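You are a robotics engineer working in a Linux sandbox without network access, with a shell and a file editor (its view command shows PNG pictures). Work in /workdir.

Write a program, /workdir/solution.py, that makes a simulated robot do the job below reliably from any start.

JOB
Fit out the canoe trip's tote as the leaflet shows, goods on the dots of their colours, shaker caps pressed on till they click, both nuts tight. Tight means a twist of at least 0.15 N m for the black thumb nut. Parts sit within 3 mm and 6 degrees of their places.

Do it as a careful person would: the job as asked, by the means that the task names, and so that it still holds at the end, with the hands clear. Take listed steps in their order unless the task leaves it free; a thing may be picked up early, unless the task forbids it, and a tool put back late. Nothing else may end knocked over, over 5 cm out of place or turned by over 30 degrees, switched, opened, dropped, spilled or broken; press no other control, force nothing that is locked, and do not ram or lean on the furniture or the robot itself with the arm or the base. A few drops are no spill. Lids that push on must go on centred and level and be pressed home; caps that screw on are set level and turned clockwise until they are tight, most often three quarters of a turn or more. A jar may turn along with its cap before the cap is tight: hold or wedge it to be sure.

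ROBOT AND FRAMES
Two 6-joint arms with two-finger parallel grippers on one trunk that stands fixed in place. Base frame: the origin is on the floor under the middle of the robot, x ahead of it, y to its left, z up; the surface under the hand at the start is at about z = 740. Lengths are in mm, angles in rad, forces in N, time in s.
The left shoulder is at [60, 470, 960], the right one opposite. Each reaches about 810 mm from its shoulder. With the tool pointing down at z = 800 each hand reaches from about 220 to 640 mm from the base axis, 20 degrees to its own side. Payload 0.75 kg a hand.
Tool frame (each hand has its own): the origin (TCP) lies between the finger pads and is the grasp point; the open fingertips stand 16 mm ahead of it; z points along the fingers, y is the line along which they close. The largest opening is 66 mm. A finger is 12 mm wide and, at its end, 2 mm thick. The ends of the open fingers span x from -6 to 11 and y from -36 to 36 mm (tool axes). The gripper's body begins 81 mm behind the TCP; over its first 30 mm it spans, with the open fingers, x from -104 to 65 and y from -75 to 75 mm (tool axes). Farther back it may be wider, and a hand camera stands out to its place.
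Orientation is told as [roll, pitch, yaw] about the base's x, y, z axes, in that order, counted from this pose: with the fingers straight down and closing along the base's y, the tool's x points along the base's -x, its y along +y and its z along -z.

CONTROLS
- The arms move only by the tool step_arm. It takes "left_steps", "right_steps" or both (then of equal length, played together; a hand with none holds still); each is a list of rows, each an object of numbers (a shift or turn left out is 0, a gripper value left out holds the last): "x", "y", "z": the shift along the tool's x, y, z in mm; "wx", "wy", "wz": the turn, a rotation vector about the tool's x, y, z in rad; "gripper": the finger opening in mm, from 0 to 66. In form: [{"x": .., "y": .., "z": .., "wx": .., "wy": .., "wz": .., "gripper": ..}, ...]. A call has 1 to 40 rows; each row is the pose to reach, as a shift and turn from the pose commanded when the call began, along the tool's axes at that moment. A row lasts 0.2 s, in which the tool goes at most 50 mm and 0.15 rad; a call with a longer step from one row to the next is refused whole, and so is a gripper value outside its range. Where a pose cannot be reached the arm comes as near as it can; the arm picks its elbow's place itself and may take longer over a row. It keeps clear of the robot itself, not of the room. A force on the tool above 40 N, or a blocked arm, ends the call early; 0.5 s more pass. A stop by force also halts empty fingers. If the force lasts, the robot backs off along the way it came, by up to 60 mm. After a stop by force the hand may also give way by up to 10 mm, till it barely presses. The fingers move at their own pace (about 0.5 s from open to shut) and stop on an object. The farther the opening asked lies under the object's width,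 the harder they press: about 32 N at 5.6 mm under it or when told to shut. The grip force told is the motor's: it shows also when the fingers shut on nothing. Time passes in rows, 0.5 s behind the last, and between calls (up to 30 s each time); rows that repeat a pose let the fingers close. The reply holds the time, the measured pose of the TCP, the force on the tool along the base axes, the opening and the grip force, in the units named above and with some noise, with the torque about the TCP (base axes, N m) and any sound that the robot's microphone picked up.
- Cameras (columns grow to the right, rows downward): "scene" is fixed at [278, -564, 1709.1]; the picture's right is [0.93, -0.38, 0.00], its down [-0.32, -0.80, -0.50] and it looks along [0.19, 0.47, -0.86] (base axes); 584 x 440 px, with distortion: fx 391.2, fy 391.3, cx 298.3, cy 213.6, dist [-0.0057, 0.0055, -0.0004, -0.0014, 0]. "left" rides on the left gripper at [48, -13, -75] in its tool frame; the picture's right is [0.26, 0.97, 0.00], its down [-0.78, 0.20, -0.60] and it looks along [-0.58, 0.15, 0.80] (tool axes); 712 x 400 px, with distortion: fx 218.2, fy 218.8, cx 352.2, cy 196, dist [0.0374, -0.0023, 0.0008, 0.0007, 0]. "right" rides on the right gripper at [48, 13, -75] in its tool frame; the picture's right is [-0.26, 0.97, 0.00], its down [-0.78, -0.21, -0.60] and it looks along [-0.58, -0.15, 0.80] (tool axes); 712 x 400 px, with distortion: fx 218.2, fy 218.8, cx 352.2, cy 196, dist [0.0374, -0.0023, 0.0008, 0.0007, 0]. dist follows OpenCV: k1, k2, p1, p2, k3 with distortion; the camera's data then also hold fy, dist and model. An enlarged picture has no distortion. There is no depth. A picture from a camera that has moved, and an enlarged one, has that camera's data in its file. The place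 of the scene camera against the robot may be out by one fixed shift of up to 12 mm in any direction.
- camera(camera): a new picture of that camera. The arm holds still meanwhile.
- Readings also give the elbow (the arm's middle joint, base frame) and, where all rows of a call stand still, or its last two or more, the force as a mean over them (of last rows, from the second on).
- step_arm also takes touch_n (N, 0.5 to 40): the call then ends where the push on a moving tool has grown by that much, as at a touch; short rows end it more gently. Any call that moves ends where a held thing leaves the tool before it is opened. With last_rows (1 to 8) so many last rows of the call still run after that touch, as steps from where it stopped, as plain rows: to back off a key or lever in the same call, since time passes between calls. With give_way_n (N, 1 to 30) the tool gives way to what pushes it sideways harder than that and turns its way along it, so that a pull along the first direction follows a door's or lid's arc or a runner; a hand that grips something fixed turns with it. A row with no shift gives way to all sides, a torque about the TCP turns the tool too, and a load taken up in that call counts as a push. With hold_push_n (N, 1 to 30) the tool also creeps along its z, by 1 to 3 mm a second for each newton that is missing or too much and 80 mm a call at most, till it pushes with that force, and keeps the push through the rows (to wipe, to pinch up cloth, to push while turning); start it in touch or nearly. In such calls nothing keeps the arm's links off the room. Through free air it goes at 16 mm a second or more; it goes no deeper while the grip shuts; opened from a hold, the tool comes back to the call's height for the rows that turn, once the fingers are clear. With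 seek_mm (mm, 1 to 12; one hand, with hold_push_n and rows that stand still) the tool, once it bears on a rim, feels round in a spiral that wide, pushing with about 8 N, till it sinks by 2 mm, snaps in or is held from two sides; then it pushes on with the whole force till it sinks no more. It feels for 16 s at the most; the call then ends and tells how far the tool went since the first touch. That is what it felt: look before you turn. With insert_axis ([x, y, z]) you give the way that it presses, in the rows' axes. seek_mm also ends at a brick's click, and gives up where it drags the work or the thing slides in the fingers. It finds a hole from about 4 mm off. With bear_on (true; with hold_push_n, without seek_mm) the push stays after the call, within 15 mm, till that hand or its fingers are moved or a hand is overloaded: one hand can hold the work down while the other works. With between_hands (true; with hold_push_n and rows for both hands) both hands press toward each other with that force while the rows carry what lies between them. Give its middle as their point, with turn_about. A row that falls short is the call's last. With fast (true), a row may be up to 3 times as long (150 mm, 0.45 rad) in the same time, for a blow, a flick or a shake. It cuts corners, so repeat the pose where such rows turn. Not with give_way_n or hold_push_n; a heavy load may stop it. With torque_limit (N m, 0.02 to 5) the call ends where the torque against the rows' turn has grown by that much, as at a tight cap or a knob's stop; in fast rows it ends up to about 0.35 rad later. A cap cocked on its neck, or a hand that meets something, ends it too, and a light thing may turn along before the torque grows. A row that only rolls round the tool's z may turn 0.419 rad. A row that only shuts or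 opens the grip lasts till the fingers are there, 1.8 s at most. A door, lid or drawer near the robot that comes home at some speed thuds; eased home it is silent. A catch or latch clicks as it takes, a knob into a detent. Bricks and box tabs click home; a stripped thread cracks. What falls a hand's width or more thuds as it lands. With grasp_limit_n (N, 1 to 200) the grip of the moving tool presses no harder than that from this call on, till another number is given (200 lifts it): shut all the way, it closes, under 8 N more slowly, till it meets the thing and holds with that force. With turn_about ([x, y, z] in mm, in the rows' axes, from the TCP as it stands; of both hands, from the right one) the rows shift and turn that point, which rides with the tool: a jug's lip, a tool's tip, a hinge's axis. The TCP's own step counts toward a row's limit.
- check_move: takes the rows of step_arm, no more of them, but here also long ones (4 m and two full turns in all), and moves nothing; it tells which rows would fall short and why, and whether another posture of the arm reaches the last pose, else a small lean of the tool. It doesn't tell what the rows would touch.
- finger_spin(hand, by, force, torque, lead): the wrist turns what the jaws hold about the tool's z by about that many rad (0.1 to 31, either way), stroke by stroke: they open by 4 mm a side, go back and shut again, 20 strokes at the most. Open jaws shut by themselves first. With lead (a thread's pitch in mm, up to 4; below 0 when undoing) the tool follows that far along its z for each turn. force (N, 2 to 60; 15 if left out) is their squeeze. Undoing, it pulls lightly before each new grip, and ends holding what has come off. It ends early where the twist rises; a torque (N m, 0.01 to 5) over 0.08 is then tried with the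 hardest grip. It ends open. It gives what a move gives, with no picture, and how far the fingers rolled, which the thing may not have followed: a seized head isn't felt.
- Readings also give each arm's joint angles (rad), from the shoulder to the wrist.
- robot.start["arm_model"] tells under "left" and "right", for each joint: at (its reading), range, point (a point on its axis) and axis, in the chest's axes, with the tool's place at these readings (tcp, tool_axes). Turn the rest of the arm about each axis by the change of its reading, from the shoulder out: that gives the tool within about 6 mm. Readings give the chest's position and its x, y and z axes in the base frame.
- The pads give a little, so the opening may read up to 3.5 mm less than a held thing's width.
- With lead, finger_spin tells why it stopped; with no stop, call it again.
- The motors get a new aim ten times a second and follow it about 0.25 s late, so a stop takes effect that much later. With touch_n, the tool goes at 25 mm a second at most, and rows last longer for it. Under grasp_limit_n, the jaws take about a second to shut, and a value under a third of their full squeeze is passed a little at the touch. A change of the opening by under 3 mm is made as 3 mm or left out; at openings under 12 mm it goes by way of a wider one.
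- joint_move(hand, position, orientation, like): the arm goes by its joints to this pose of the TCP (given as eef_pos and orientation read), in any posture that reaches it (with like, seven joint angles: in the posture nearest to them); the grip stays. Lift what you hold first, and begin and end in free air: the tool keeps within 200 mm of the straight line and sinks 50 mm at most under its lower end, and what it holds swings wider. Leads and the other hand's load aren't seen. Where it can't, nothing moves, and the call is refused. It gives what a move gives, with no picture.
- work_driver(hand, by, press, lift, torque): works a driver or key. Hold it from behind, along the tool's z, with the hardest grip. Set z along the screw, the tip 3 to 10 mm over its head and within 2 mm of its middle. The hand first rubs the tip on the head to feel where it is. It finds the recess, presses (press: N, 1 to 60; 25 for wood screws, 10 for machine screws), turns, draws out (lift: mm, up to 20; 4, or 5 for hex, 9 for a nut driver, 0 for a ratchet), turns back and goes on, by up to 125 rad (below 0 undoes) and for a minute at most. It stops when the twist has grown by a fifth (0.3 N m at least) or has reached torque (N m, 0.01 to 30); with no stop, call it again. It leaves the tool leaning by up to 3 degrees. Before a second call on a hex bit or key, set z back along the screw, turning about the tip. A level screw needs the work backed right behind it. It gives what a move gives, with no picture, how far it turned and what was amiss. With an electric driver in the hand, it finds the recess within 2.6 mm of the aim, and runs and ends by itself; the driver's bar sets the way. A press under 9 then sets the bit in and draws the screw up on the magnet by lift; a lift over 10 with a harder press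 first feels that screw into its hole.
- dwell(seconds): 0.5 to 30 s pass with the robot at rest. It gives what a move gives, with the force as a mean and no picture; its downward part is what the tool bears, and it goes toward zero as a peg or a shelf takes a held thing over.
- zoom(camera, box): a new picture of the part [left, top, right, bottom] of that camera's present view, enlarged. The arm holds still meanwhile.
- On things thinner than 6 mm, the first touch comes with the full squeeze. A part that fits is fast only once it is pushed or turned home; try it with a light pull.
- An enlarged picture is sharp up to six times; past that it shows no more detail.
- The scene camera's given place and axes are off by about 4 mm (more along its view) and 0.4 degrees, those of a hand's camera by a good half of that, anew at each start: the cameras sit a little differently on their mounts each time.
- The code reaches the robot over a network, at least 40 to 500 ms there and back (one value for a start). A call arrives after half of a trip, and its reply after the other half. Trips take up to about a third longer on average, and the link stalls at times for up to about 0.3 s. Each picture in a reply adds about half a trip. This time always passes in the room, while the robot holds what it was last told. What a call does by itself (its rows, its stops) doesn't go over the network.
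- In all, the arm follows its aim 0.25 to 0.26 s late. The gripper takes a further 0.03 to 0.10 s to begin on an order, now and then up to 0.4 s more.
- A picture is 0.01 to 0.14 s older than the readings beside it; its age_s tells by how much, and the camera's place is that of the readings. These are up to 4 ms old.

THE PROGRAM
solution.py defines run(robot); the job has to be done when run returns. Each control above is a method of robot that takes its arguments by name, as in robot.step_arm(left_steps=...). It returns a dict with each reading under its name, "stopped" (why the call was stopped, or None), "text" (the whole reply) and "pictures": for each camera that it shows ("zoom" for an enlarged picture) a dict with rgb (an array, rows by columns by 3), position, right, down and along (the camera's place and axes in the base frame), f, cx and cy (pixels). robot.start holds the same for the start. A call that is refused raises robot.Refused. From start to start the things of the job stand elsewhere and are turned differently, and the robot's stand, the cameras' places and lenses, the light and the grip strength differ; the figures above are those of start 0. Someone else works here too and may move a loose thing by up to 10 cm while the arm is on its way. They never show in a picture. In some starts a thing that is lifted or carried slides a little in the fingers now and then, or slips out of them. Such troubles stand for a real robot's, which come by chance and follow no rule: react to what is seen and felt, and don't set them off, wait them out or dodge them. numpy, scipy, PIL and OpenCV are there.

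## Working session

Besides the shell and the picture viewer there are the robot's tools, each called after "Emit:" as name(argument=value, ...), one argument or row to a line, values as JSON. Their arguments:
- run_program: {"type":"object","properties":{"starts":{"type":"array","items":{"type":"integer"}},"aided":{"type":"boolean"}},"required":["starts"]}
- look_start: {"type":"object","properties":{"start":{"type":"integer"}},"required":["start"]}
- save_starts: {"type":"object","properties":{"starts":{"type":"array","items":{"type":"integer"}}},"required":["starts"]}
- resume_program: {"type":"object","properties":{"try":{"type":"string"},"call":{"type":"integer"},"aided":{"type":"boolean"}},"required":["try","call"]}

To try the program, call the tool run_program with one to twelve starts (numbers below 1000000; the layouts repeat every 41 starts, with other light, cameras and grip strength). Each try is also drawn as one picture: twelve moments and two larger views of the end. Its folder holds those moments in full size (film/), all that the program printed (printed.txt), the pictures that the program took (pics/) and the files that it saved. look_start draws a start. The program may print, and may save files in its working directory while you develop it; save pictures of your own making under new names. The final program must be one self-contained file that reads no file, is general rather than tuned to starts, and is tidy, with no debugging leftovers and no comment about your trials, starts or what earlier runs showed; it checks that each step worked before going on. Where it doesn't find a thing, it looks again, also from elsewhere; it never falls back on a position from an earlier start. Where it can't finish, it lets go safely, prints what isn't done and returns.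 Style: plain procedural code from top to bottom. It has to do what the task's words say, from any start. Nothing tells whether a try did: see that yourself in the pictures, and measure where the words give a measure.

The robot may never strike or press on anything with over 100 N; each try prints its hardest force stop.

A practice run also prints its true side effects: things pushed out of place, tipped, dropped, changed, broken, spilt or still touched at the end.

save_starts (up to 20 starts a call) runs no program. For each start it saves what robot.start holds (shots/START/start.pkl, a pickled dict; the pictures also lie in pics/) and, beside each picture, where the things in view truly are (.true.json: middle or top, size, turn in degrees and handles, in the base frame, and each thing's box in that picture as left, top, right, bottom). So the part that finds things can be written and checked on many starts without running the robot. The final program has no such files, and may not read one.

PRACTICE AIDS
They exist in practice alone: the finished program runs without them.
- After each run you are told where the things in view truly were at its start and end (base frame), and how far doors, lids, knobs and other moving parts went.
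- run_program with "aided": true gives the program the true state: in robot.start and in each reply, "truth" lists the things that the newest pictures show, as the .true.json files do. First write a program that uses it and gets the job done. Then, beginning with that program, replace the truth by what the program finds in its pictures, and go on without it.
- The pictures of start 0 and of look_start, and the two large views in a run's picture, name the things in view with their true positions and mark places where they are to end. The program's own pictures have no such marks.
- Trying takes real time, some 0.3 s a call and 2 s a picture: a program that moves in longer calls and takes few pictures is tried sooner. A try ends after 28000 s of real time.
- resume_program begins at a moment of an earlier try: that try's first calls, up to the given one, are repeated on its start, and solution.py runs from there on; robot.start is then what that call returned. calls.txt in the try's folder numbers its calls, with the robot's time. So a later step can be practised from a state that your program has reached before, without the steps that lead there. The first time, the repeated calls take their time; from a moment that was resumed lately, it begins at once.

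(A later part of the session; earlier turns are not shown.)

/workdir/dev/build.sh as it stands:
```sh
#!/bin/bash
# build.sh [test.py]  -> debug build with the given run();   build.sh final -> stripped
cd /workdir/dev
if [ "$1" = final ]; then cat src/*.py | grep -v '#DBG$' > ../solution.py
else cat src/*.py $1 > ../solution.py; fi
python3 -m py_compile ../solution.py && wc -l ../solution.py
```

Emit:
resume_program(
  try="073_start336",
  call=540,
)

```text
start 336: the program ran to its end; ended at 1340 s after 135 calls; force stops 0; side effects: none; picture: runs/074_start336/film.png
truly, at the start (base frame, mm): plywood tote middle [457.0, 26.0, 828.0], turned -92.0 degrees; long divider middle [470.0, 220.0, 778.0], turned 0.0 degrees; short divider middle [470.0, 260.0, 778.0], turned 0.0 degrees; short divider middle [470.0, 300.0, 778.0], turned 0.0 degrees; short divider middle [470.0, 340.0, 778.0], turned 0.0 degrees; salt shaker middle [426.0, -207.0, 782.0], turned -80.0 degrees; pepper shaker middle [550.0, -229.0, 782.0], turned 67.0 degrees; cinnamon shaker middle [573.0, -386.0, 782.0], turned -35.0 degrees; chili shaker middle [588.0, -29.0, 782.0], turned 128.0 degrees; oil flask middle [409.0, -473.0, 797.0], turned -11.0 degrees; syrup flask middle [585.0, -510.0, 797.0], turned 144.0 degrees; soap flask middle [650.0, -167.0, 797.0], turned -51.0 degrees; match tin middle [685.0, -312.0, 787.0], turned -93.0 degrees; carrying bar middle [329.0, -21.0, 748.0], turned -89.0 degrees; shaker cap middle [339.0, -225.0, 747.0], turned -98.0 degrees; shaker cap middle [350.0, -328.0, 747.0], turned -79.0 degrees
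truly, at the end (base frame, mm): plywood tote middle [353.0, 32.0, 828.0], turned -90.0 degrees; long divider middle [353.0, 32.0, 779.0], turned -90.0 degrees; short divider middle [353.0, -34.0, 779.0], turned 0.0 degrees; short divider middle [353.0, 32.0, 779.0], turned 0.0 degrees; short divider middle [353.0, 98.0, 779.0], turned 0.0 degrees; salt shaker middle [320.0, 131.0, 791.0], turned -48.0 degrees; pepper shaker middle [320.0, 66.0, 791.0], turned 98.0 degrees; cinnamon shaker middle [319.0, -1.0, 791.0], turned 14.0 degrees; chili shaker middle [321.0, -66.0, 791.0], turned 119.0 degrees; oil flask middle [385.0, 132.0, 806.0], turned 119.0 degrees; syrup flask middle [386.0, 66.0, 806.0], turned -155.0 degrees; soap flask middle [386.0, 0.0, 806.0], turned -32.0 degrees; match tin middle [386.0, -67.0, 796.0], turned -172.0 degrees; carrying bar middle [503.0, 428.0, 748.0], turned -30.0 degrees; shaker cap middle [320.0, 66.0, 831.0], turned -78.0 degrees; shaker cap middle [319.0, -1.0, 831.0], turned -48.0 degrees
Mishap: the salt shaker doesn't show in the tote.
```

```bash
cd /workdir/dev; cut -c1-170 /workdir/runs/074_start336/dbg.txt | head -70
```

```text
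[1 1090s]     held cap [0.9, 144.0] 0.0 slid [-0.01, 0.04, -0.01, 0.01, -0.55, 0.01] base [-0.01, 0.04, -0.01, 0.01, -0.55, 0.01]
[4 1104s]     held cap [0.9, 136.0] 0.0 slid [0.85, 0.63, -1.65, -0.07, 0.47, -0.01] base [0.85, 0.63, -1.65, -0.07, 0.47, -0.01]
[5 1107s]     settle right 1 1.37 [1.27]
[6 1108s]     lower -3 [0.49, -1.48, 1.12, -0.21, -0.03, 0.13] [1.0, -0.2, 13.2]
[52 1169s]     search bar 0.0 [0.6899999976158142]
[52 1169s]     search cap 0.0 [0.7699999809265137, 0.7699999809265137]
[52 1169s]     search nut 0.0 [0.7099999785423279, 0.6800000071525574]
[52 1169s] KEEP k15
[54 1179s]     fit tote 0.62 1144 moved [0.39, -0.41, 1.12, -0.23, -0.22, 0.03]
[54 1179s]     rider salt shaker 0.26 [0.68, 1.15, -0.03]
[57 1190s]     fit tote 0.74 1810 moved [-0.56, 0.16, 0.63, -0.07, -0.28, 0.05]
[57 1190s]     rider salt shaker 0.27 [1.49, 3.08, -0.03]
[57 1190s] TROUBLE the salt shaker doesn't show in the tote ['carry_out', 'put_cap', 'check_good', 'sits_on_dot']
[57 1190s] KEEP trouble56
[101 1250s]     search bar 0.0 [0.7099999785423279]
[101 1250s]     search shaker 0.0 []
[101 1250s]     search shaker 9.0 [0.7300000190734863]
[101 1250s]     search cap 0.0 [0.7699999809265137, 0.7699999809265137]
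[101 1250s]     search nut 0.0 [0.7200000286102295, 0.6800000071525574]
[103 1264s]     fit tote 0.84 1251 moved [-0.19, 0.58, -0.06, -0.01, -0.05, 0.14]
[103 1264s]     rider salt shaker 0.82 [-0.11, 0.02, 0.06]
[103 1264s]   on dot salt shaker 1.36
[103 1264s] plan cap right 0.95 24.0 False [318.34, 129.93, 825.65]
[106 1276s]     fit cap 0.78 153 moved [-1.26, -0.14, 2.35, -0.01, 0.02, -0.0]
[108 1279s]     settle right 1 0.77 [-0.87]
[109 1281s]   gripped cap 45.9 [-0.01, 0.45, 1.38, 0.2, 0.02, 0.13]
[112 1290s]     held cap [0.91, 119.0] 0.8 slid [0.01, -0.07, 2.4, -0.02, 1.6, -0.01] base [-0.01, -0.15, -0.06, -0.29, -0.28, -0.05]
[112 1290s]     rider salt shaker 0.0 [0.0, 0.0, 0.0]
[116 1299s]     settle right 3 0.51 [0.59]
[117 1301s]     lower -1 [-0.82, -0.29, 2.13, 0.0, 0.6, -0.22] [1.3, 1.2, 1.0]
[118 1303s]     press 14 [-0.9, -1.12, -3.54] [3.1, 5.9, 15.8]
[119 1304s]   !! right ['heard: snap']
[119 1304s]     press 18 [-0.53, -1.59, -4.2] [1.8, -1.9, 18.3]
[124 1316s]     settle right 4 0.16 [-0.15]
[125 1317s]     lower -2.5 [-1.26, -0.68, -0.11, -0.0, 0.53, -0.17] [2.1, 6.6, 2.8]
[127 1322s]     settle right 2 0.57 [-0.59]
[128 1323s]     lower -2.5 [-0.63, -0.17, -0.13, -0.21, 0.24, -0.1] [-1.8, -5.5, -0.6]
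[132 1328s]     fit tote 0.8 1250 moved [-0.02, -0.42, 0.16, 0.03, -0.18, 0.01]
[132 1328s]     rider salt shaker 0.77 [-0.91, -0.29, -0.01]
[132 1328s]   on dot salt shaker 0.6
[132 1328s] KEEP end
```

```bash
cd /workdir/dev; ./build.sh final; python3 lint.py; cp -r src src_1227l; cp ../solution.py final_1227l.py; diff final_1227j.py final_1227l.py
```

```text
2800 ../solution.py
undefined []
long []
>120: 0
def spacing 34
def spacing 2381
def spacing 2755
[]
['xyz', 'force', 'x', 'y', 'z', 'wx', 'wy', 'wz', 'stopped', 'out of reach', 'snap', 'right palm', ' palm', 'stable', 'pictures', 'zoom', 'down', 'along', 'position', 'jac', 'clip', 'there is no place for the tote where the hands reach all of it', 'no hand can slide the tote', 'the long divider', 'the check of the goods', 'the bar', 'starting', 'tightening', 'a step keeps failing']
2600a2601,2608
> def check_good(good):
>     """Look at one of the goods once more, and set it right if it has left its dot."""
>     hand = nearest_hand(good["pose"])
>     park(OTHER[hand])
>     if not good["on"] or not sits_on_dot(hand, good, 2.1):
>         put_good(good["name"])
> 
> 
2602c2610
<     """Set the nearest cap on a shaker and press it till it snaps."""
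---
>     """Set the nearest cap on a shaker and press it till it snaps; after a vain push the shaker may have moved."""
2605a2614,2615
>     if not shaker["on"] or shaker.get("pushed on") and not any(cap["on"] for cap in named("cap")):
>         check_good(shaker)
2615a2626
>         shaker["pushed on"] = True
2632c2643
<     """Before the bar shuts them in, look at all goods once more and set right any that has left its dot."""
---
>     """Check all goods before the bar shuts them in."""
2634,2637c2645
<         hand = nearest_hand(good["pose"])
<         park(OTHER[hand])
<         if not good["on"] or not sits_on_dot(hand, good, 2.1):
<             put_good(good["name"])
---
>         check_good(good)
```

Emit:
run_program(
  starts=[348,349,350,351,352,353,354,355,356,357,358,359],
)

```text
start 348: the program ran to its end; ended at 3122 s after 1554 calls; force stops 0; side effects: none; picture: runs/075_start348/film.png
truly, at the start (base frame, mm): plywood tote middle [420.0, 73.0, 828.0], turned -88.0 degrees; long divider middle [420.0, 270.0, 778.0], turned 0.0 degrees; short divider middle [420.0, 310.0, 778.0], turned 0.0 degrees; short divider middle [420.0, 350.0, 778.0], turned 0.0 degrees; short divider middle [420.0, 390.0, 778.0], turned 0.0 degrees; salt shaker middle [630.0, -284.0, 782.0], turned 86.0 degrees; pepper shaker middle [381.0, -360.0, 782.0], turned -157.0 degrees; cinnamon shaker middle [549.0, -366.0, 782.0], turned 65.0 degrees; chili shaker middle [561.0, 88.0, 782.0], turned 5.0 degrees; oil flask middle [687.0, -182.0, 797.0], turned 7.0 degrees; syrup flask middle [562.0, -93.0, 797.0], turned -15.0 degrees; soap flask middle [549.0, -227.0, 797.0], turned -63.0 degrees; match tin middle [372.0, -214.0, 787.0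], turned -17.0 degrees; carrying bar middle [273.0, 37.0, 748.0], turned -99.0 degrees; shaker cap middle [451.0, -240.0, 747.0], turned 103.0 degrees; shaker cap middle [295.0, -419.0, 747.0], turned 77.0 degrees
truly, at the end (base frame, mm): plywood tote middle [427.0, 74.0, 828.0], turned -86.0 degrees; long divider middle [428.0, 73.0, 779.0], turned -86.0 degrees; short divider middle [433.0, 8.0, 779.0], turned 4.0 degrees; short divider middle [428.0, 73.0, 779.0], turned 4.0 degrees; short divider middle [423.0, 139.0, 779.0], turned 4.0 degrees; salt shaker middle [387.0, 169.0, 791.0], turned -134.0 degrees; pepper shaker middle [392.0, 104.0, 791.0], turned -93.0 degrees; cinnamon shaker middle [398.0, 38.0, 791.0], turned 111.0 degrees; chili shaker middle [402.0, -27.0, 791.0], turned -1.0 degrees; oil flask middle [453.0, 175.0, 806.0], turned -151.0 degrees; syrup flask middle [459.0, 110.0, 806.0], turned -1.0 degrees; soap flask middle [463.0, 44.0, 806.0], turned -40.0 degrees; match tin middle [467.0, -22.0, 796.0], turned -64.0 degrees; carrying bar middle [428.0, 74.0, 898.0], turned -86.0 degrees; shaker cap middle [398.0, 38.0, 831.0], turned 128.0 degrees; shaker cap middle [387.0, 169.0, 831.0], turned 121.0 degrees
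Mishap: the right hand was stopped on its way up.
Mishap: the tote isn't where it was.
Mishap: not to be found: nut.
Mishap: not to be found: nut.
Mishap: not to be found: nut.
Mishap: not to be found: nut.
Mishap: not to be found: nut.
Mishap: not to be found: nut.
Stopped: a step keeps failing. Not done: starting the right nut, starting the left nut, tightening the right nut, tightening the left nut.

start 349: the program ran to its end; ended at 2498 s after 1007 calls; force stops 0; side effects: none; picture: runs/075_start349/film.png
truly, at the start (base frame, mm): plywood tote middle [425.0, -32.0, 828.0], turned 90.0 degrees; long divider middle [420.0, 170.0, 778.0], turned 0.0 degrees; short divider middle [420.0, 210.0, 778.0], turned 0.0 degrees; short divider middle [420.0, 250.0, 778.0], turned 0.0 degrees; short divider middle [420.0, 290.0, 778.0], turned 0.0 degrees; salt shaker middle [451.0, -257.0, 782.0], turned 8.0 degrees; pepper shaker middle [558.0, 6.0, 782.0], turned -54.0 degrees; cinnamon shaker middle [607.0, -239.0, 782.0], turned 136.0 degrees; chili shaker middle [582.0, -539.0, 782.0], turned -57.0 degrees; oil flask middle [433.0, -544.0, 797.0], turned 117.0 degrees; syrup flask middle [361.0, -236.0, 797.0], turned -136.0 degrees; soap flask middle [534.0, -357.0, 797.0], turned 126.0 degrees; match tin middle [570.0, -75.0, 787.0], turned -12.0 degrees; carrying bar middle [265.0, -27.0, 748.0], turned -89.0 degrees; shaker cap middle [361.0, -360.0, 747.0], turned -24.0 degrees; shaker cap middle [272.0, -308.0, 747.0], turned -134.0 degrees
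truly, at the end (base frame, mm): plywood tote middle [320.0, -17.0, 828.0], turned 79.0 degrees; long divider middle [320.0, -17.0, 779.0], turned -101.0 degrees; short divider middle [307.0, -82.0, 779.0], turned 169.0 degrees; short divider middle [320.0, -17.0, 779.0], turned -11.0 degrees; short divider middle [333.0, 48.0, 779.0], turned -12.0 degrees; salt shaker middle [334.0, -120.0, 791.0], turned 26.0 degrees; pepper shaker middle [345.0, -56.0, 791.0], turned 18.0 degrees; cinnamon shaker middle [358.0, 9.0, 791.0], turned -166.0 degrees; oil flask middle [268.0, -107.0, 806.0], turned -165.0 degrees; syrup flask middle [281.0, -43.0, 806.0], turned -109.0 degrees; soap flask middle [295.0, 23.0, 806.0], turned 174.0 degrees; match tin middle [307.0, 86.0, 796.0], turned 15.0 degrees; carrying bar middle [320.0, -18.0, 898.0], turned -101.0 degrees; shaker cap middle [358.0, 9.0, 831.0], turned 3.0 degrees; shaker cap middle [345.0, -56.0, 831.0], turned -127.0 degrees; shaker cap middle [372.0, 73.0, 831.0], turned -130.0 degrees
Mishap: the pepper shaker isn't where it was.

start 350: the program ran to its end; ended at 2108 s after 1049 calls; force stops 0; side effects: none; picture: runs/075_start350/film.png
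truly, at the start (base frame, mm): plywood tote middle [479.0, 141.0, 828.0], turned 0.0 degrees; long divider middle [420.0, 270.0, 778.0], turned 0.0 degrees; short divider middle [420.0, 310.0, 778.0], turned 0.0 degrees; short divider middle [420.0, 350.0, 778.0], turned 0.0 degrees; short divider middle [420.0, 390.0, 778.0], turned 0.0 degrees; salt shaker middle [627.0, -289.0, 782.0], turned -90.0 degrees; pepper shaker middle [431.0, -129.0, 782.0], turned -17.0 degrees; cinnamon shaker middle [618.0, -404.0, 782.0], turned 34.0 degrees; chili shaker middle [483.0, -233.0, 782.0], turned 101.0 degrees; oil flask middle [558.0, -292.0, 797.0], turned 179.0 degrees; syrup flask middle [604.0, -130.0, 797.0], turned -101.0 degrees; soap flask middle [377.0, -406.0, 797.0], turned -6.0 degrees; match tin middle [520.0, -1.0, 787.0], turned -92.0 degrees; carrying bar middle [251.0, 60.0, 748.0], turned -91.0 degrees; shaker cap middle [290.0, -258.0, 747.0], turned -90.0 degrees; shaker cap middle [366.0, -309.0, 747.0], turned 82.0 degrees
truly, at the end (base frame, mm): plywood tote middle [307.0, 13.0, 828.0], turned -89.0 degrees; long divider middle [307.0, 13.0, 779.0], turned -89.0 degrees; short divider middle [308.0, -53.0, 779.0], turned 1.0 degrees; short divider middle [308.0, 13.0, 779.0], turned 1.0 degrees; short divider middle [306.0, 79.0, 779.0], turned 1.0 degrees; salt shaker middle [274.0, 112.0, 791.0], turned -53.0 degrees; pepper shaker middle [274.0, 45.0, 791.0], turned 3.0 degrees; chili shaker middle [276.0, -85.0, 791.0], turned 91.0 degrees; oil flask middle [339.0, 111.0, 806.0], turned -132.0 degrees; syrup flask middle [341.0, 45.0, 806.0], turned -71.0 degrees; soap flask middle [340.0, -19.0, 806.0], turned 45.0 degrees; match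 tin middle [341.0, -86.0, 796.0], turned -92.0 degrees; carrying bar middle [307.0, 13.0, 898.0], turned -89.0 degrees; shaker cap middle [274.0, 45.0, 831.0], turned -71.0 degrees; shaker cap middle [275.0, -20.0, 831.0], turned 126.0 degrees; shaker cap middle [276.0, -85.0, 831.0], turned -14.0 degrees
Mishap: the cap isn't where it was.

start 351: the program ran to its end; ended at 2182 s after 1068 calls; force stops 0; side effects: none; picture: runs/075_start351/film.png
truly, at the start (base frame, mm): plywood tote middle [459.0, -1.0, 828.0], turned -86.0 degrees; long divider middle [470.0, 220.0, 778.0], turned 0.0 degrees; short divider middle [470.0, 260.0, 778.0], turned 0.0 degrees; short divider middle [470.0, 300.0, 778.0], turned 0.0 degrees; short divider middle [470.0, 340.0, 778.0], turned 0.0 degrees; salt shaker middle [690.0, -412.0, 782.0], turned -80.0 degrees; pepper shaker middle [537.0, -218.0, 782.0], turned -15.0 degrees; cinnamon shaker middle [497.0, -351.0, 782.0], turned -112.0 degrees; chili shaker middle [430.0, -221.0, 782.0], turned 103.0 degrees; oil flask middle [619.0, -123.0, 797.0], turned 2.0 degrees; syrup flask middle [624.0, 3.0, 797.0], turned -146.0 degrees; soap flask middle [618.0, -234.0, 797.0], turned -41.0 degrees; match tin middle [715.0, -274.0, 787.0], turned 138.0 degrees; carrying bar middle [312.0, 16.0, 748.0], turned -93.0 degrees; shaker cap middle [347.0, -219.0, 747.0], turned 133.0 degrees; shaker cap middle [333.0, -485.0, 747.0], turned -116.0 degrees
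truly, at the end (base frame, mm): plywood tote middle [354.0, 33.0, 828.0], turned -89.0 degrees; long divider middle [353.0, 32.0, 779.0], turned -89.0 degrees; short divider middle [355.0, -33.0, 779.0], turned 1.0 degrees; short divider middle [354.0, 33.0, 779.0], turned 1.0 degrees; short divider middle [353.0, 99.0, 779.0], turned 1.0 degrees; salt shaker middle [320.0, 132.0, 791.0], turned -38.0 degrees; pepper shaker middle [320.0, 65.0, 791.0], turned 16.0 degrees; cinnamon shaker middle [320.0, 1.0, 791.0], turned -73.0 degrees; chili shaker middle [322.0, -66.0, 791.0], turned 81.0 degrees; oil flask middle [386.0, 131.0, 806.0], turned 122.0 degrees; syrup flask middle [388.0, 66.0, 806.0], turned -136.0 degrees; soap flask middle [387.0, 0.0, 806.0], turned -9.0 degrees; match tin middle [388.0, -65.0, 796.0], turned -91.0 degrees; carrying bar middle [354.0, 32.0, 898.0], turned -89.0 degrees; shaker cap middle [320.0, 65.0, 831.0], turned 154.0 degrees; shaker cap middle [320.0, 132.0, 831.0], turned 5.0 degrees
Mishap: the salt shaker doesn't go down.

start 352: the program ran to its end; ended at 2295 s after 995 calls; force stops 0; side effects: none; picture: runs/075_start352/film.png
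truly, at the start (base frame, mm): plywood tote middle [466.0, -92.0, 828.0], turned -90.0 degrees; long divider middle [470.0, 120.0, 778.0], turned 0.0 degrees; short divider middle [470.0, 160.0, 778.0], turned 0.0 degrees; short divider middle [470.0, 200.0, 778.0], turned 0.0 degrees; short divider middle [470.0, 240.0, 778.0], turned 0.0 degrees; salt shaker middle [318.0, -418.0, 782.0], turned 156.0 degrees; pepper shaker middle [514.0, -296.0, 782.0], turned 166.0 degrees; cinnamon shaker middle [640.0, -589.0, 782.0], turned -156.0 degrees; chili shaker middle [398.0, -292.0, 782.0], turned 92.0 degrees; oil flask middle [706.0, -450.0, 797.0], turned -80.0 degrees; syrup flask middle [615.0, -72.0, 797.0], turned -164.0 degrees; soap flask middle [543.0, -597.0, 797.0], turned -110.0 degrees; match tin middle [632.0, -144.0, 787.0], turned -99.0 degrees; carrying bar middle [303.0, -33.0, 748.0], turned -91.0 degrees; shaker cap middle [475.0, -482.0, 747.0], turned -122.0 degrees; shaker cap middle [600.0, -421.0, 747.0], turned 129.0 degrees
truly, at the end (base frame, mm): plywood tote middle [388.0, -68.0, 828.0], turned -103.0 degrees; long divider middle [388.0, -68.0, 779.0], turned 77.0 degrees; short divider middle [374.0, -133.0, 779.0], turned -13.0 degrees; short divider middle [388.0, -68.0, 779.0], turned -13.0 degrees; short divider middle [403.0, -4.0, 779.0], turned -13.0 degrees; salt shaker middle [376.0, 35.0, 791.0], turned -167.0 degrees; pepper shaker middle [363.0, -29.0, 791.0], turned -166.0 degrees; cinnamon shaker middle [348.0, -93.0, 791.0], turned -99.0 degrees; chili shaker middle [333.0, -157.0, 791.0], turned 60.0 degrees; oil flask middle [441.0, 22.0, 806.0], turned -11.0 degrees; syrup flask middle [428.0, -42.0, 806.0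], turned -146.0 degrees; soap flask middle [414.0, -108.0, 806.0], turned -53.0 degrees; match tin middle [399.0, -172.0, 796.0], turned 169.0 degrees; carrying bar middle [389.0, -68.0, 898.0], turned -103.0 degrees; shaker cap middle [348.0, -93.0, 831.0], turned -74.0 degrees; shaker cap middle [376.0, 35.0, 831.0], turned 176.0 degrees

start 353: the program ran to its end; ended at 2338 s after 1004 calls; force stops 0; side effects: none; picture: runs/075_start353/film.png
truly, at the start (base frame, mm): plywood tote middle [464.0, 37.0, 828.0], turned -113.0 degrees; long divider middle [420.0, 270.0, 778.0], turned 0.0 degrees; short divider middle [420.0, 310.0, 778.0], turned 0.0 degrees; short divider middle [420.0, 350.0, 778.0], turned 0.0 degrees; short divider middle [420.0, 390.0, 778.0], turned 0.0 degrees; salt shaker middle [463.0, -469.0, 782.0], turned -123.0 degrees; pepper shaker middle [494.0, -284.0, 782.0], turned 45.0 degrees; cinnamon shaker middle [468.0, -186.0, 782.0], turned -140.0 degrees; chili shaker middle [382.0, -241.0, 782.0], turned 74.0 degrees; oil flask middle [692.0, -230.0, 797.0], turned -7.0 degrees; syrup flask middle [454.0, -361.0, 797.0], turned -94.0 degrees; soap flask middle [626.0, -299.0, 797.0], turned 98.0 degrees; match tin middle [618.0, -418.0, 787.0], turned 61.0 degrees; carrying bar middle [247.0, 74.0, 748.0], turned -88.0 degrees; shaker cap middle [284.0, -164.0, 747.0], turned 62.0 degrees; shaker cap middle [263.0, -264.0, 747.0], turned -84.0 degrees
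truly, at the end (base frame, mm): plywood tote middle [381.0, 25.0, 828.0], turned -102.0 degrees; long divider middle [381.0, 26.0, 779.0], turned -102.0 degrees; short divider middle [367.0, -39.0, 779.0], turned -12.0 degrees; short divider middle [381.0, 25.0, 779.0], turned -12.0 degrees; short divider middle [394.0, 90.0, 779.0], turned -12.0 degrees; salt shaker middle [369.0, 129.0, 791.0], turned -52.0 degrees; pepper shaker middle [355.0, 64.0, 791.0], turned 73.0 degrees; cinnamon shaker middle [341.0, 0.0, 791.0], turned -123.0 degrees; chili shaker middle [329.0, -64.0, 791.0], turned 41.0 degrees; oil flask middle [434.0, 115.0, 806.0], turned 120.0 degrees; syrup flask middle [420.0, 51.0, 806.0], turned -56.0 degrees; soap flask middle [406.0, -14.0, 806.0], turned 135.0 degrees; match tin middle [392.0, -77.0, 796.0], turned 109.0 degrees; carrying bar middle [381.0, 25.0, 898.0], turned -102.0 degrees; shaker cap middle [355.0, 64.0, 831.0], turned 69.0 degrees; shaker cap middle [341.0, 0.0, 831.0], turned -76.0 degrees
Mishap: the right hand was stopped on its way.

start 354: the program ran to its end; ended at 2029 s after 883 calls; force stops 0; side effects: none; picture: runs/075_start354/film.png
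truly, at the start (base frame, mm): plywood tote middle [412.0, 72.0, 828.0], turned -85.0 degrees; long divider middle [420.0, 270.0, 778.0], turned 0.0 degrees; short divider middle [420.0, 310.0, 778.0], turned 0.0 degrees; short divider middle [420.0, 350.0, 778.0], turned 0.0 degrees; short divider middle [420.0, 390.0, 778.0], turned 0.0 degrees; salt shaker middle [559.0, -197.0, 782.0], turned 146.0 degrees; pepper shaker middle [474.0, -227.0, 782.0], turned 176.0 degrees; cinnamon shaker middle [620.0, -287.0, 782.0], turned 176.0 degrees; chili shaker middle [291.0, -326.0, 782.0], turned -11.0 degrees; oil flask middle [469.0, -356.0, 797.0], turned 105.0 degrees; syrup flask middle [569.0, -104.0, 797.0], turned 76.0 degrees; soap flask middle [394.0, -168.0, 797.0], turned 58.0 degrees; match tin middle [597.0, 34.0, 787.0], turned -128.0 degrees; carrying bar middle [268.0, 84.0, 748.0], turned -84.0 degrees; shaker cap middle [273.0, -161.0, 747.0], turned 150.0 degrees; shaker cap middle [269.0, -234.0, 747.0], turned -92.0 degrees
truly, at the end (base frame, mm): plywood tote middle [412.0, 72.0, 828.0], turned -85.0 degrees; long divider middle [412.0, 72.0, 779.0], turned 95.0 degrees; short divider middle [418.0, 6.0, 779.0], turned 5.0 degrees; short divider middle [413.0, 72.0, 779.0], turned 5.0 degrees; short divider middle [407.0, 137.0, 779.0], turned 5.0 degrees; salt shaker middle [371.0, 167.0, 791.0], turned -175.0 degrees; pepper shaker middle [377.0, 103.0, 791.0], turned -169.0 degrees; cinnamon shaker middle [382.0, 36.0, 791.0], turned -149.0 degrees; chili shaker middle [389.0, -29.0, 791.0], turned -35.0 degrees; oil flask middle [438.0, 174.0, 806.0], turned -85.0 degrees; syrup flask middle [443.0, 107.0, 806.0], turned 91.0 degrees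; soap flask middle [447.0, 42.0, 806.0], turned 67.0 degrees; match tin middle [454.0, -25.0, 796.0], turned -157.0 degrees; carrying bar middle [413.0, 71.0, 898.0], turned -85.0 degrees; shaker cap middle [377.0, 103.0, 831.0], turned 115.0 degrees; shaker cap middle [382.0, 36.0, 831.0], turned -87.0 degrees

start 355: the program ran to its end; ended at 2239 s after 1060 calls; force stops 0; side effects: none; picture: runs/075_start355/film.png
truly, at the start (base frame, mm): plywood tote middle [483.0, 22.0, 828.0], turned -91.0 degrees; long divider middle [470.0, 220.0, 778.0], turned 0.0 degrees; short divider middle [470.0, 260.0, 778.0], turned 0.0 degrees; short divider middle [470.0, 300.0, 778.0], turned 0.0 degrees; short divider middle [470.0, 340.0, 778.0], turned 0.0 degrees; salt shaker middle [311.0, -326.0, 782.0], turned 69.0 degrees; pepper shaker middle [544.0, -211.0, 782.0], turned 142.0 degrees; cinnamon shaker middle [640.0, -60.0, 782.0], turned 16.0 degrees; chili shaker middle [464.0, -307.0, 782.0], turned 111.0 degrees; oil flask middle [569.0, -297.0, 797.0], turned 129.0 degrees; syrup flask middle [782.0, -322.0, 797.0], turned -23.0 degrees; soap flask middle [690.0, -327.0, 797.0], turned 75.0 degrees; match tin middle [487.0, -401.0, 787.0], turned 2.0 degrees; carrying bar middle [324.0, -51.0, 748.0], turned -89.0 degrees; shaker cap middle [384.0, -214.0, 747.0], turned -14.0 degrees; shaker cap middle [609.0, -405.0, 747.0], turned -151.0 degrees
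truly, at the end (base frame, mm): plywood tote middle [351.0, 30.0, 828.0], turned -90.0 degrees; long divider middle [351.0, 30.0, 779.0], turned -90.0 degrees; short divider middle [352.0, -36.0, 779.0], turned 0.0 degrees; short divider middle [351.0, 30.0, 779.0], turned 0.0 degrees; short divider middle [351.0, 96.0, 779.0], turned 0.0 degrees; salt shaker middle [318.0, 129.0, 791.0], turned 117.0 degrees; pepper shaker middle [317.0, 62.0, 791.0], turned 174.0 degrees; cinnamon shaker middle [318.0, -4.0, 791.0], turned 37.0 degrees; chili shaker middle [318.0, -71.0, 791.0], turned 101.0 degrees; oil flask middle [384.0, 129.0, 806.0], turned -170.0 degrees; syrup flask middle [386.0, 63.0, 806.0], turned 17.0 degrees; soap flask middle [385.0, -4.0, 806.0], turned 119.0 degrees; match tin middle [384.0, -69.0, 796.0], turned 63.0 degrees; carrying bar middle [351.0, 30.0, 898.0], turned -90.0 degrees; shaker cap middle [317.0, 62.0, 831.0], turned 8.0 degrees; shaker cap middle [318.0, -71.0, 831.0], turned -91.0 degrees
Mishap: the left hand was stopped on its way.

start 356: the program ran to its end; ended at 1935 s after 929 calls; force stops 0; side effects: none; picture: runs/075_start356/film.png
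truly, at the start (base frame, mm): plywood tote middle [431.0, 51.0, 828.0], turned -91.0 degrees; long divider middle [420.0, 270.0, 778.0], turned 0.0 degrees; short divider middle [420.0, 310.0, 778.0], turned 0.0 degrees; short divider middle [420.0, 350.0, 778.0], turned 0.0 degrees; short divider middle [420.0, 390.0, 778.0], turned 0.0 degrees; salt shaker middle [279.0, -396.0, 782.0], turned 1.0 degrees; pepper shaker middle [582.0, 125.0, 782.0], turned 44.0 degrees; cinnamon shaker middle [386.0, -466.0, 782.0], turned -113.0 degrees; chili shaker middle [428.0, -238.0, 782.0], turned -16.0 degrees; oil flask middle [527.0, -285.0, 797.0], turned 160.0 degrees; syrup flask middle [615.0, -392.0, 797.0], turned -85.0 degrees; soap flask middle [593.0, -153.0, 797.0], turned 107.0 degrees; match tin middle [559.0, 10.0, 787.0], turned 164.0 degrees; carrying bar middle [293.0, 45.0, 748.0], turned -100.0 degrees; shaker cap middle [413.0, -163.0, 747.0], turned -179.0 degrees; shaker cap middle [349.0, -310.0, 747.0], turned 162.0 degrees
truly, at the end (base frame, mm): plywood tote middle [322.0, 69.0, 828.0], turned -78.0 degrees; long divider middle [322.0, 70.0, 779.0], turned -78.0 degrees; short divider middle [335.0, 5.0, 779.0], turned 12.0 degrees; short divider middle [322.0, 69.0, 779.0], turned 12.0 degrees; short divider middle [309.0, 134.0, 779.0], turned 12.0 degrees; salt shaker middle [270.0, 159.0, 791.0], turned 104.0 degrees; pepper shaker middle [282.0, 95.0, 791.0], turned 26.0 degrees; cinnamon shaker middle [296.0, 30.0, 791.0], turned -50.0 degrees; chili shaker middle [309.0, -34.0, 791.0], turned -32.0 degrees; oil flask middle [334.0, 173.0, 806.0], turned 63.0 degrees; syrup flask middle [347.0, 109.0, 806.0], turned -32.0 degrees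; soap flask middle [361.0, 45.0, 806.0], turned 140.0 degrees; match tin middle [375.0, -21.0, 796.0], turned 137.0 degrees; carrying bar middle [322.0, 69.0, 898.0], turned -78.0 degrees; shaker cap middle [296.0, 30.0, 831.0], turned -157.0 degrees; shaker cap middle [270.0, 159.0, 831.0], turned -97.0 degrees
Mishap: the bar isn't where it was.

start 357: the program ran to its end; ended at 2048 s after 1000 calls; force stops 1, the hardest at 40 N; side effects: none; picture: runs/075_start357/film.png
truly, at the start (base frame, mm): plywood tote middle [401.0, 43.0, 828.0], turned -95.0 degrees; long divider middle [420.0, 270.0, 778.0], turned 0.0 degrees; short divider middle [420.0, 310.0, 778.0], turned 0.0 degrees; short divider middle [420.0, 350.0, 778.0], turned 0.0 degrees; short divider middle [420.0, 390.0, 778.0], turned 0.0 degrees; salt shaker middle [442.0, -262.0, 782.0], turned -59.0 degrees; pepper shaker middle [456.0, -347.0, 782.0], turned -122.0 degrees; cinnamon shaker middle [376.0, -421.0, 782.0], turned -11.0 degrees; chili shaker middle [435.0, -169.0, 782.0], turned 70.0 degrees; oil flask middle [553.0, -19.0, 797.0], turned 9.0 degrees; syrup flask middle [675.0, -221.0, 797.0], turned 102.0 degrees; soap flask middle [610.0, -336.0, 797.0], turned 16.0 degrees; match tin middle [537.0, -314.0, 787.0], turned -177.0 degrees; carrying bar middle [283.0, 71.0, 748.0], turned 89.0 degrees; shaker cap middle [278.0, -234.0, 747.0], turned 160.0 degrees; shaker cap middle [477.0, -444.0, 747.0], turned -31.0 degrees
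truly, at the end (base frame, mm): plywood tote middle [401.0, 42.0, 828.0], turned -96.0 degrees; long divider middle [401.0, 42.0, 779.0], turned -96.0 degrees; short divider middle [394.0, -23.0, 779.0], turned -6.0 degrees; short divider middle [401.0, 42.0, 779.0], turned -6.0 degrees; short divider middle [408.0, 108.0, 779.0], turned -6.0 degrees; salt shaker middle [377.0, 143.0, 791.0], turned 36.0 degrees; pepper shaker middle [372.0, 79.0, 791.0], turned -87.0 degrees; cinnamon shaker middle [364.0, 13.0, 791.0], turned 33.0 degrees; chili shaker middle [358.0, -52.0, 791.0], turned 36.0 degrees; oil flask middle [443.0, 137.0, 806.0], turned -96.0 degrees; syrup flask middle [438.0, 72.0, 806.0], turned 127.0 degrees; soap flask middle [430.0, 7.0, 806.0], turned 51.0 degrees; match tin middle [424.0, -60.0, 796.0], turned -134.0 degrees; carrying bar middle [401.0, 42.0, 898.0], turned 84.0 degrees; shaker cap middle [372.0, 79.0, 831.0], turned 176.0 degrees; shaker cap middle [358.0, -52.0, 831.0], turned 33.0 degrees
Mishap: the cap isn't in the fingers.

start 358: the program ran to its end; ended at 2286 s after 1097 calls; force stops 0; side effects: none; picture: runs/075_start358/film.png
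truly, at the start (base frame, mm): plywood tote middle [494.0, 46.0, 828.0], turned 99.0 degrees; long divider middle [420.0, 270.0, 778.0], turned 0.0 degrees; short divider middle [420.0, 310.0, 778.0], turned 0.0 degrees; short divider middle [420.0, 350.0, 778.0], turned 0.0 degrees; short divider middle [420.0, 390.0, 778.0], turned 0.0 degrees; salt shaker middle [351.0, 107.0, 782.0], turned 160.0 degrees; pepper shaker middle [429.0, -426.0, 782.0], turned -120.0 degrees; cinnamon shaker middle [426.0, -272.0, 782.0], turned -105.0 degrees; chili shaker middle [291.0, -312.0, 782.0], turned 127.0 degrees; oil flask middle [453.0, -193.0, 797.0], turned -37.0 degrees; syrup flask middle [536.0, -349.0, 797.0], turned 149.0 degrees; soap flask middle [650.0, -238.0, 797.0], turned 16.0 degrees; match tin middle [557.0, -435.0, 787.0], turned 37.0 degrees; carrying bar middle [269.0, 66.0, 748.0], turned -93.0 degrees; shaker cap middle [330.0, -99.0, 747.0], turned -88.0 degrees; shaker cap middle [342.0, -212.0, 747.0], turned -52.0 degrees
truly, at the end (base frame, mm): plywood tote middle [391.0, 14.0, 828.0], turned 72.0 degrees; long divider middle [392.0, 14.0, 779.0], turned -108.0 degrees; short divider middle [372.0, -49.0, 779.0], turned -18.0 degrees; short divider middle [392.0, 14.0, 779.0], turned -18.0 degrees; short divider middle [412.0, 77.0, 779.0], turned -18.0 degrees; salt shaker middle [393.0, -90.0, 791.0], turned -157.0 degrees; pepper shaker middle [414.0, -27.0, 791.0], turned -47.0 degrees; cinnamon shaker middle [433.0, 35.0, 791.0], turned -63.0 degrees; chili shaker middle [454.0, 98.0, 791.0], turned -120.0 degrees; oil flask middle [331.0, -70.0, 806.0], turned -15.0 degrees; syrup flask middle [351.0, -7.0, 806.0], turned -179.0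 degrees; soap flask middle [371.0, 55.0, 806.0], turned 49.0 degrees; match tin middle [390.0, 118.0, 796.0], turned 89.0 degrees; carrying bar middle [392.0, 15.0, 898.0], turned -108.0 degrees; shaker cap middle [414.0, -27.0, 831.0], turned -126.0 degrees; shaker cap middle [433.0, 35.0, 831.0], turned -60.0 degrees
Mishap: the bar isn't where it was.

start 359: the program ran to its end; ended at 2004 s after 959 calls; force stops 0; side effects: none; picture: runs/075_start359/film.png
truly, at the start (base frame, mm): plywood tote middle [460.0, 47.0, 828.0], turned -89.0 degrees; long divider middle [470.0, 270.0, 778.0], turned 0.0 degrees; short divider middle [470.0, 310.0, 778.0], turned 0.0 degrees; short divider middle [470.0, 350.0, 778.0], turned 0.0 degrees; short divider middle [470.0, 390.0, 778.0], turned 0.0 degrees; salt shaker middle [338.0, -170.0, 782.0], turned 78.0 degrees; pepper shaker middle [441.0, -192.0, 782.0], turned -59.0 degrees; cinnamon shaker middle [545.0, -353.0, 782.0], turned -148.0 degrees; chili shaker middle [306.0, -392.0, 782.0], turned -176.0 degrees; oil flask middle [603.0, -63.0, 797.0], turned 119.0 degrees; syrup flask middle [611.0, 48.0, 797.0], turned -40.0 degrees; soap flask middle [663.0, -143.0, 797.0], turned -2.0 degrees; match tin middle [720.0, -254.0, 787.0], turned 161.0 degrees; carrying bar middle [311.0, 44.0, 748.0], turned -87.0 degrees; shaker cap middle [428.0, -433.0, 747.0], turned -132.0 degrees; shaker cap middle [439.0, -275.0, 747.0], turned 179.0 degrees
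truly, at the end (base frame, mm): plywood tote middle [353.0, 88.0, 828.0], turned -90.0 degrees; long divider middle [353.0, 89.0, 779.0], turned -90.0 degrees; short divider middle [354.0, 22.0, 779.0], turned 0.0 degrees; short divider middle [353.0, 89.0, 779.0], turned 0.0 degrees; short divider middle [353.0, 154.0, 779.0], turned 0.0 degrees; salt shaker middle [319.0, 188.0, 791.0], turned 169.0 degrees; pepper shaker middle [320.0, 121.0, 791.0], turned -48.0 degrees; cinnamon shaker middle [320.0, 56.0, 791.0], turned -107.0 degrees; chili shaker middle [321.0, -10.0, 791.0], turned 174.0 degrees; oil flask middle [386.0, 188.0, 806.0], turned -140.0 degrees; syrup flask middle [386.0, 123.0, 806.0], turned 30.0 degrees; soap flask middle [387.0, 56.0, 806.0], turned 29.0 degrees; match tin middle [386.0, -11.0, 796.0], turned -169.0 degrees; carrying bar middle [353.0, 88.0, 898.0], turned -90.0 degrees; shaker cap middle [321.0, -10.0, 831.0], turned -61.0 degrees; shaker cap middle [320.0, 121.0, 831.0], turned -140.0 degrees
```

View /workdir/runs/075_start348/film.png

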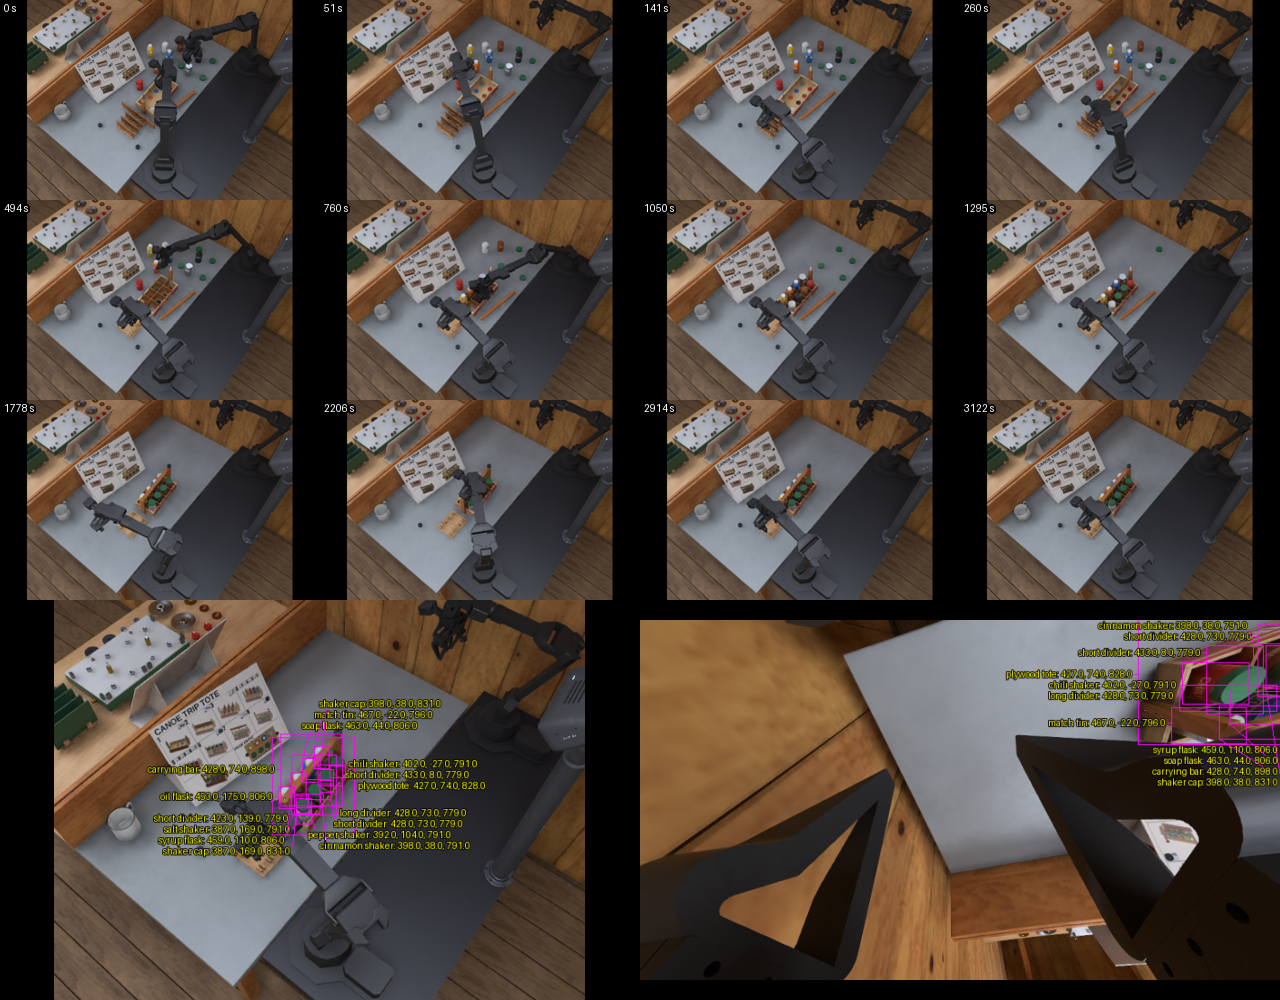

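```bash
cd /workdir/runs/075_start348; ls | head -20; ls pics | wc -l; ls pics | grep png | sed -n 1,400p | tr '\n' ' ' | fold -w 200 | tail -22; cat printed.txt; cat /workdir/dev/q67.py
```

```text
calls.txt
film
film.png
pics
printed.txt
solution.py
1086
.png 1100_zoom.png 1102_zoom.png 1104_zoom.png 1106_zoom.png 1108_zoom.png 1110_zoom.png 1112_zoom.png 1115_zoom.png 1119_zoom.png 111_zoom.png 1121_zoom.png 1123_zoom.png 1125_zoom.png 1127_zoom.png 
1129_zoom.png 1131_zoom.png 1133_zoom.png 1136_zoom.png 1138_zoom.png 113_zoom.png 1141_zoom.png 1143_zoom.png 1145_zoom.png 1147_zoom.png 1149_zoom.png 1151_zoom.png 1153_zoom.png 1155_zoom.png 1157_
zoom.png 1159_zoom.png 1162_zoom.png 1164_zoom.png 1166_zoom.png 1168_zoom.png 1170_zoom.png 1172_zoom.png 1174_zoom.png 1176_zoom.png 1178_zoom.png 1180_zoom.png 1183_zoom.png 1185_zoom.png 1187_zoom
.png 1189_zoom.png 118_zoom.png 1191_zoom.png 1193_zoom.png 1195_zoom.png 1197_zoom.png 1199_zoom.png 1201_zoom.png 1205_zoom.png 1207_zoom.png 1209_zoom.png 1211_zoom.png 1213_zoom.png 1215_zoom.png 
1217_zoom.png 1219_zoom.png 1221_zoom.png 1223_zoom.png 1226_zoom.png 1228_zoom.png 1230_zoom.png 1232_zoom.png 1234_zoom.png 1236_zoom.png 1238_zoom.png 1240_zoom.png 1242_zoom.png 1244_zoom.png 1247
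_zoom.png 1249_zoom.png 1251_zoom.png 1253_zoom.png 1255_zoom.png 1257_zoom.png 1259_zoom.png 1261_zoom.png 1263_zoom.png 1265_zoom.png 1268_zoom.png 1270_zoom.png 1272_zoom.png 1274_zoom.png 1276_zoo
m.png 1278_zoom.png 1281_zoom.png 1283_zoom.png 1285_zoom.png 1287_zoom.png 1290_zoom.png 1292_zoom.png 1294_zoom.png 1296_zoom.png 1298_zoom.png 129_zoom.png 1300_zoom.png 1302_zoom.png 1304_zoom.png
 1306_zoom.png 1308_zoom.png 130_zoom.png 1311_zoom.png 1313_zoom.png 1315_zoom.png 1317_zoom.png 1319_zoom.png 1321_zoom.png 1323_zoom.png 1325_zoom.png 1327_zoom.png 1329_zoom.png 132_zoom.png 1332_
zoom.png 1334_zoom.png 1336_zoom.png 1338_zoom.png 133_zoom.png 1340_zoom.png 1343_zoom.png 1345_zoom.png 1347_zoom.png 1349_zoom.png 1351_zoom.png 1354_zoom.png 1356_zoom.png 1358_zoom.png 1360_zoom.
png 1362_zoom.png 1364_zoom.png 1366_zoom.png 1368_zoom.png 1370_zoom.png 1372_zoom.png 1375_zoom.png 1377_zoom.png 1379_zoom.png 1381_zoom.png 1383_zoom.png 1385_zoom.png 1387_zoom.png 1389_zoom.png 
1391_zoom.png 1393_zoom.png 1396_zoom.png 1398_zoom.png 1400_zoom.png 1402_zoom.png 1404_zoom.png 1406_zoom.png 1408_zoom.png 1410_zoom.png 1412_zoom.png 1414_zoom.png 1418_zoom.png 1420_zoom.png 1422
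_zoom.png 1424_zoom.png 1426_zoom.png 1428_zoom.png 1430_zoom.png 1432_zoom.png 1434_zoom.png 1436_zoom.png 1439_zoom.png 143_zoom.png 1441_zoom.png 1443_zoom.png 1445_zoom.png 1447_zoom.png 1449_zoom
.png 144_zoom.png 1451_zoom.png 1453_zoom.png 1455_zoom.png 1457_zoom.png 1460_zoom.png 1462_zoom.png 1464_zoom.png 1466_zoom.png 1468_zoom.png 146_zoom.png 1470_zoom.png 1472_zoom.png 1474_zoom.png 1
476_zoom.png 1478_zoom.png 147_zoom.png 1481_zoom.png 1483_zoom.png 1485_zoom.png 1487_zoom.png 1489_zoom.png 1491_zoom.png 1493_zoom.png 1495_zoom.png 1497_zoom.png 1499_zoom.png 1503_zoom.png 1505_z
oom.png 1507_zoom.png 1509_zoom.png 150_zoom.png 1511_zoom.png 1513_zoom.png 1515_zoom.png 1517_zoom.png 1519_zoom.png 151_zoom.png 1521_zoom.png 1524_zoom.png 1526_zoom.png 1528_zoom.png 1530_zoom.pn
g 1532_zoom.png 1534_zoom.png 1536_zoom.png 1538_zoom.png 153_zoom.png 1540_zoom.png 1542_zoom.png 1545_zoom.png 1547_zoom.png 1549_zoom.png 154_zoom.png 1551_zoom.png 1553_zoom.png 1555_zoom.png 1557
_zoom.png 1559_zoom.png 1561_zoom.png 1563_zoom.png 1566_zoom.png 1568_zoom.png 1570_zoom.png 1572_zoom.png 1574_zoom.png 1576_zoom.png 1578_zoom.png 1580_zoom.png 1582_zoom.png 1584_zoom.png 1588_zoo
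m.png 1590_zoom.png 1592_zoom.png 1594_zoom.png 1596_zoom.png 1598_zoom.png 1600_zoom.png 1602_zoom.png 1604_zoom.png 1606_zoom.png 1609_zoom.png 1611_zoom.png 1613_zoom.png 1615_zoom.png 1617_zoom.pn
g 1619_zoom.png 161_zoom.png 1621_zoom.png 1623_zoom.png 1625_zoom.png 1627_zoom.png 172_zoom.png 173_zoom.png 195_zoom.png 196_zoom.png 198_zoom.png 199_zoom.png 201_zoom.png 202_zoom.png 204_zoom.pn
g 205_zoom.png 212_zoom.png 221_zoom.png 222_zoom.png 234_zoom.png 235_zoom.png 238_zoom.png 239_zoom.png 241_zoom.png 242_zoom.png 244_zoom.png 245_zoom.png 252_zoom.png 262_zoom.png 263_zoom.png 275
_zoom.png 276_zoom.png 279_zoom.png 280_zoom.png 282_zoom.png 283_zoom.png 285_zoom.png 286_zoom.png 291_zoom.png 298_zoom.png 306_zoom.png 309_zoom.png 315_zoom.png 330_zoom.png 332_zoom.png 344_zoom
.png 354_zoom.png 368_zoom.png 381_zoom.png 385_zoom.png 392_zoom.png 404_zoom.png 406_zoom.png Mishap: the right hand was stopped on its way up.
Mishap: the tote isn't where it was.
Mishap: not to be found: nut.
Mishap: not to be found: nut.
Mishap: not to be found: nut.
Mishap: not to be found: nut.
Mishap: not to be found: nut.
Mishap: not to be found: nut.
Stopped: a step keeps failing. Not done: starting the right nut, starting the left nut, tightening the right nut, tightening the left nut.
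"""crops around a base-frame point from a run's saved pictures: q67.py run x y z R first last"""
import sys,json,glob,numpy as np,cv2
run=sys.argv[1]; p=np.array(list(map(float,sys.argv[2:5]))); R=float(sys.argv[5]); a,b=int(sys.argv[6]),int(sys.argv[7]); ims=[]
for f in sorted(glob.glob(f'/workdir/runs/{run}/pics/*_zoom.json'),key=lambda f:int(f.split('/')[-1].split('_')[0])):
    c=int(f.split('/')[-1].split('_')[0])
    if not a<=c<=b: continue
    j=json.load(open(f)); d=p-j['position']; z=d@j['along']
    if z<50: continue
    u,v=j['cx']+j['f']*(d@j['right'])/z,j['cy']+j['f']*(d@j['down'])/z
    im=cv2.imread(f[:-5]+'.png')
    if not(20<u<im.shape[1]-20 and 20<v<im.shape[0]-20): continue
    r=R*j['f']/z; M=np.array([[150/r,0,150-u*150/r],[0,150/r,150-v*150/r]])
    im=cv2.warpAffine((np.sqrt(im/255.)*255).astype(np.uint8),M,(300,300),flags=cv2.INTER_CUBIC); cv2.putText(im,str(c),(5,20),0,0.6,(0,255,255),2); ims.append(im)
ims=ims[:8]; print(len(ims)); ims+=[np.zeros((300,300,3),np.uint8)]*(-len(ims)%4)
cv2.imwrite('/workdir/pics/a.png',np.vstack([np.hstack(ims[i:i+4]) for i in range(0,len(ims),4)]))
```

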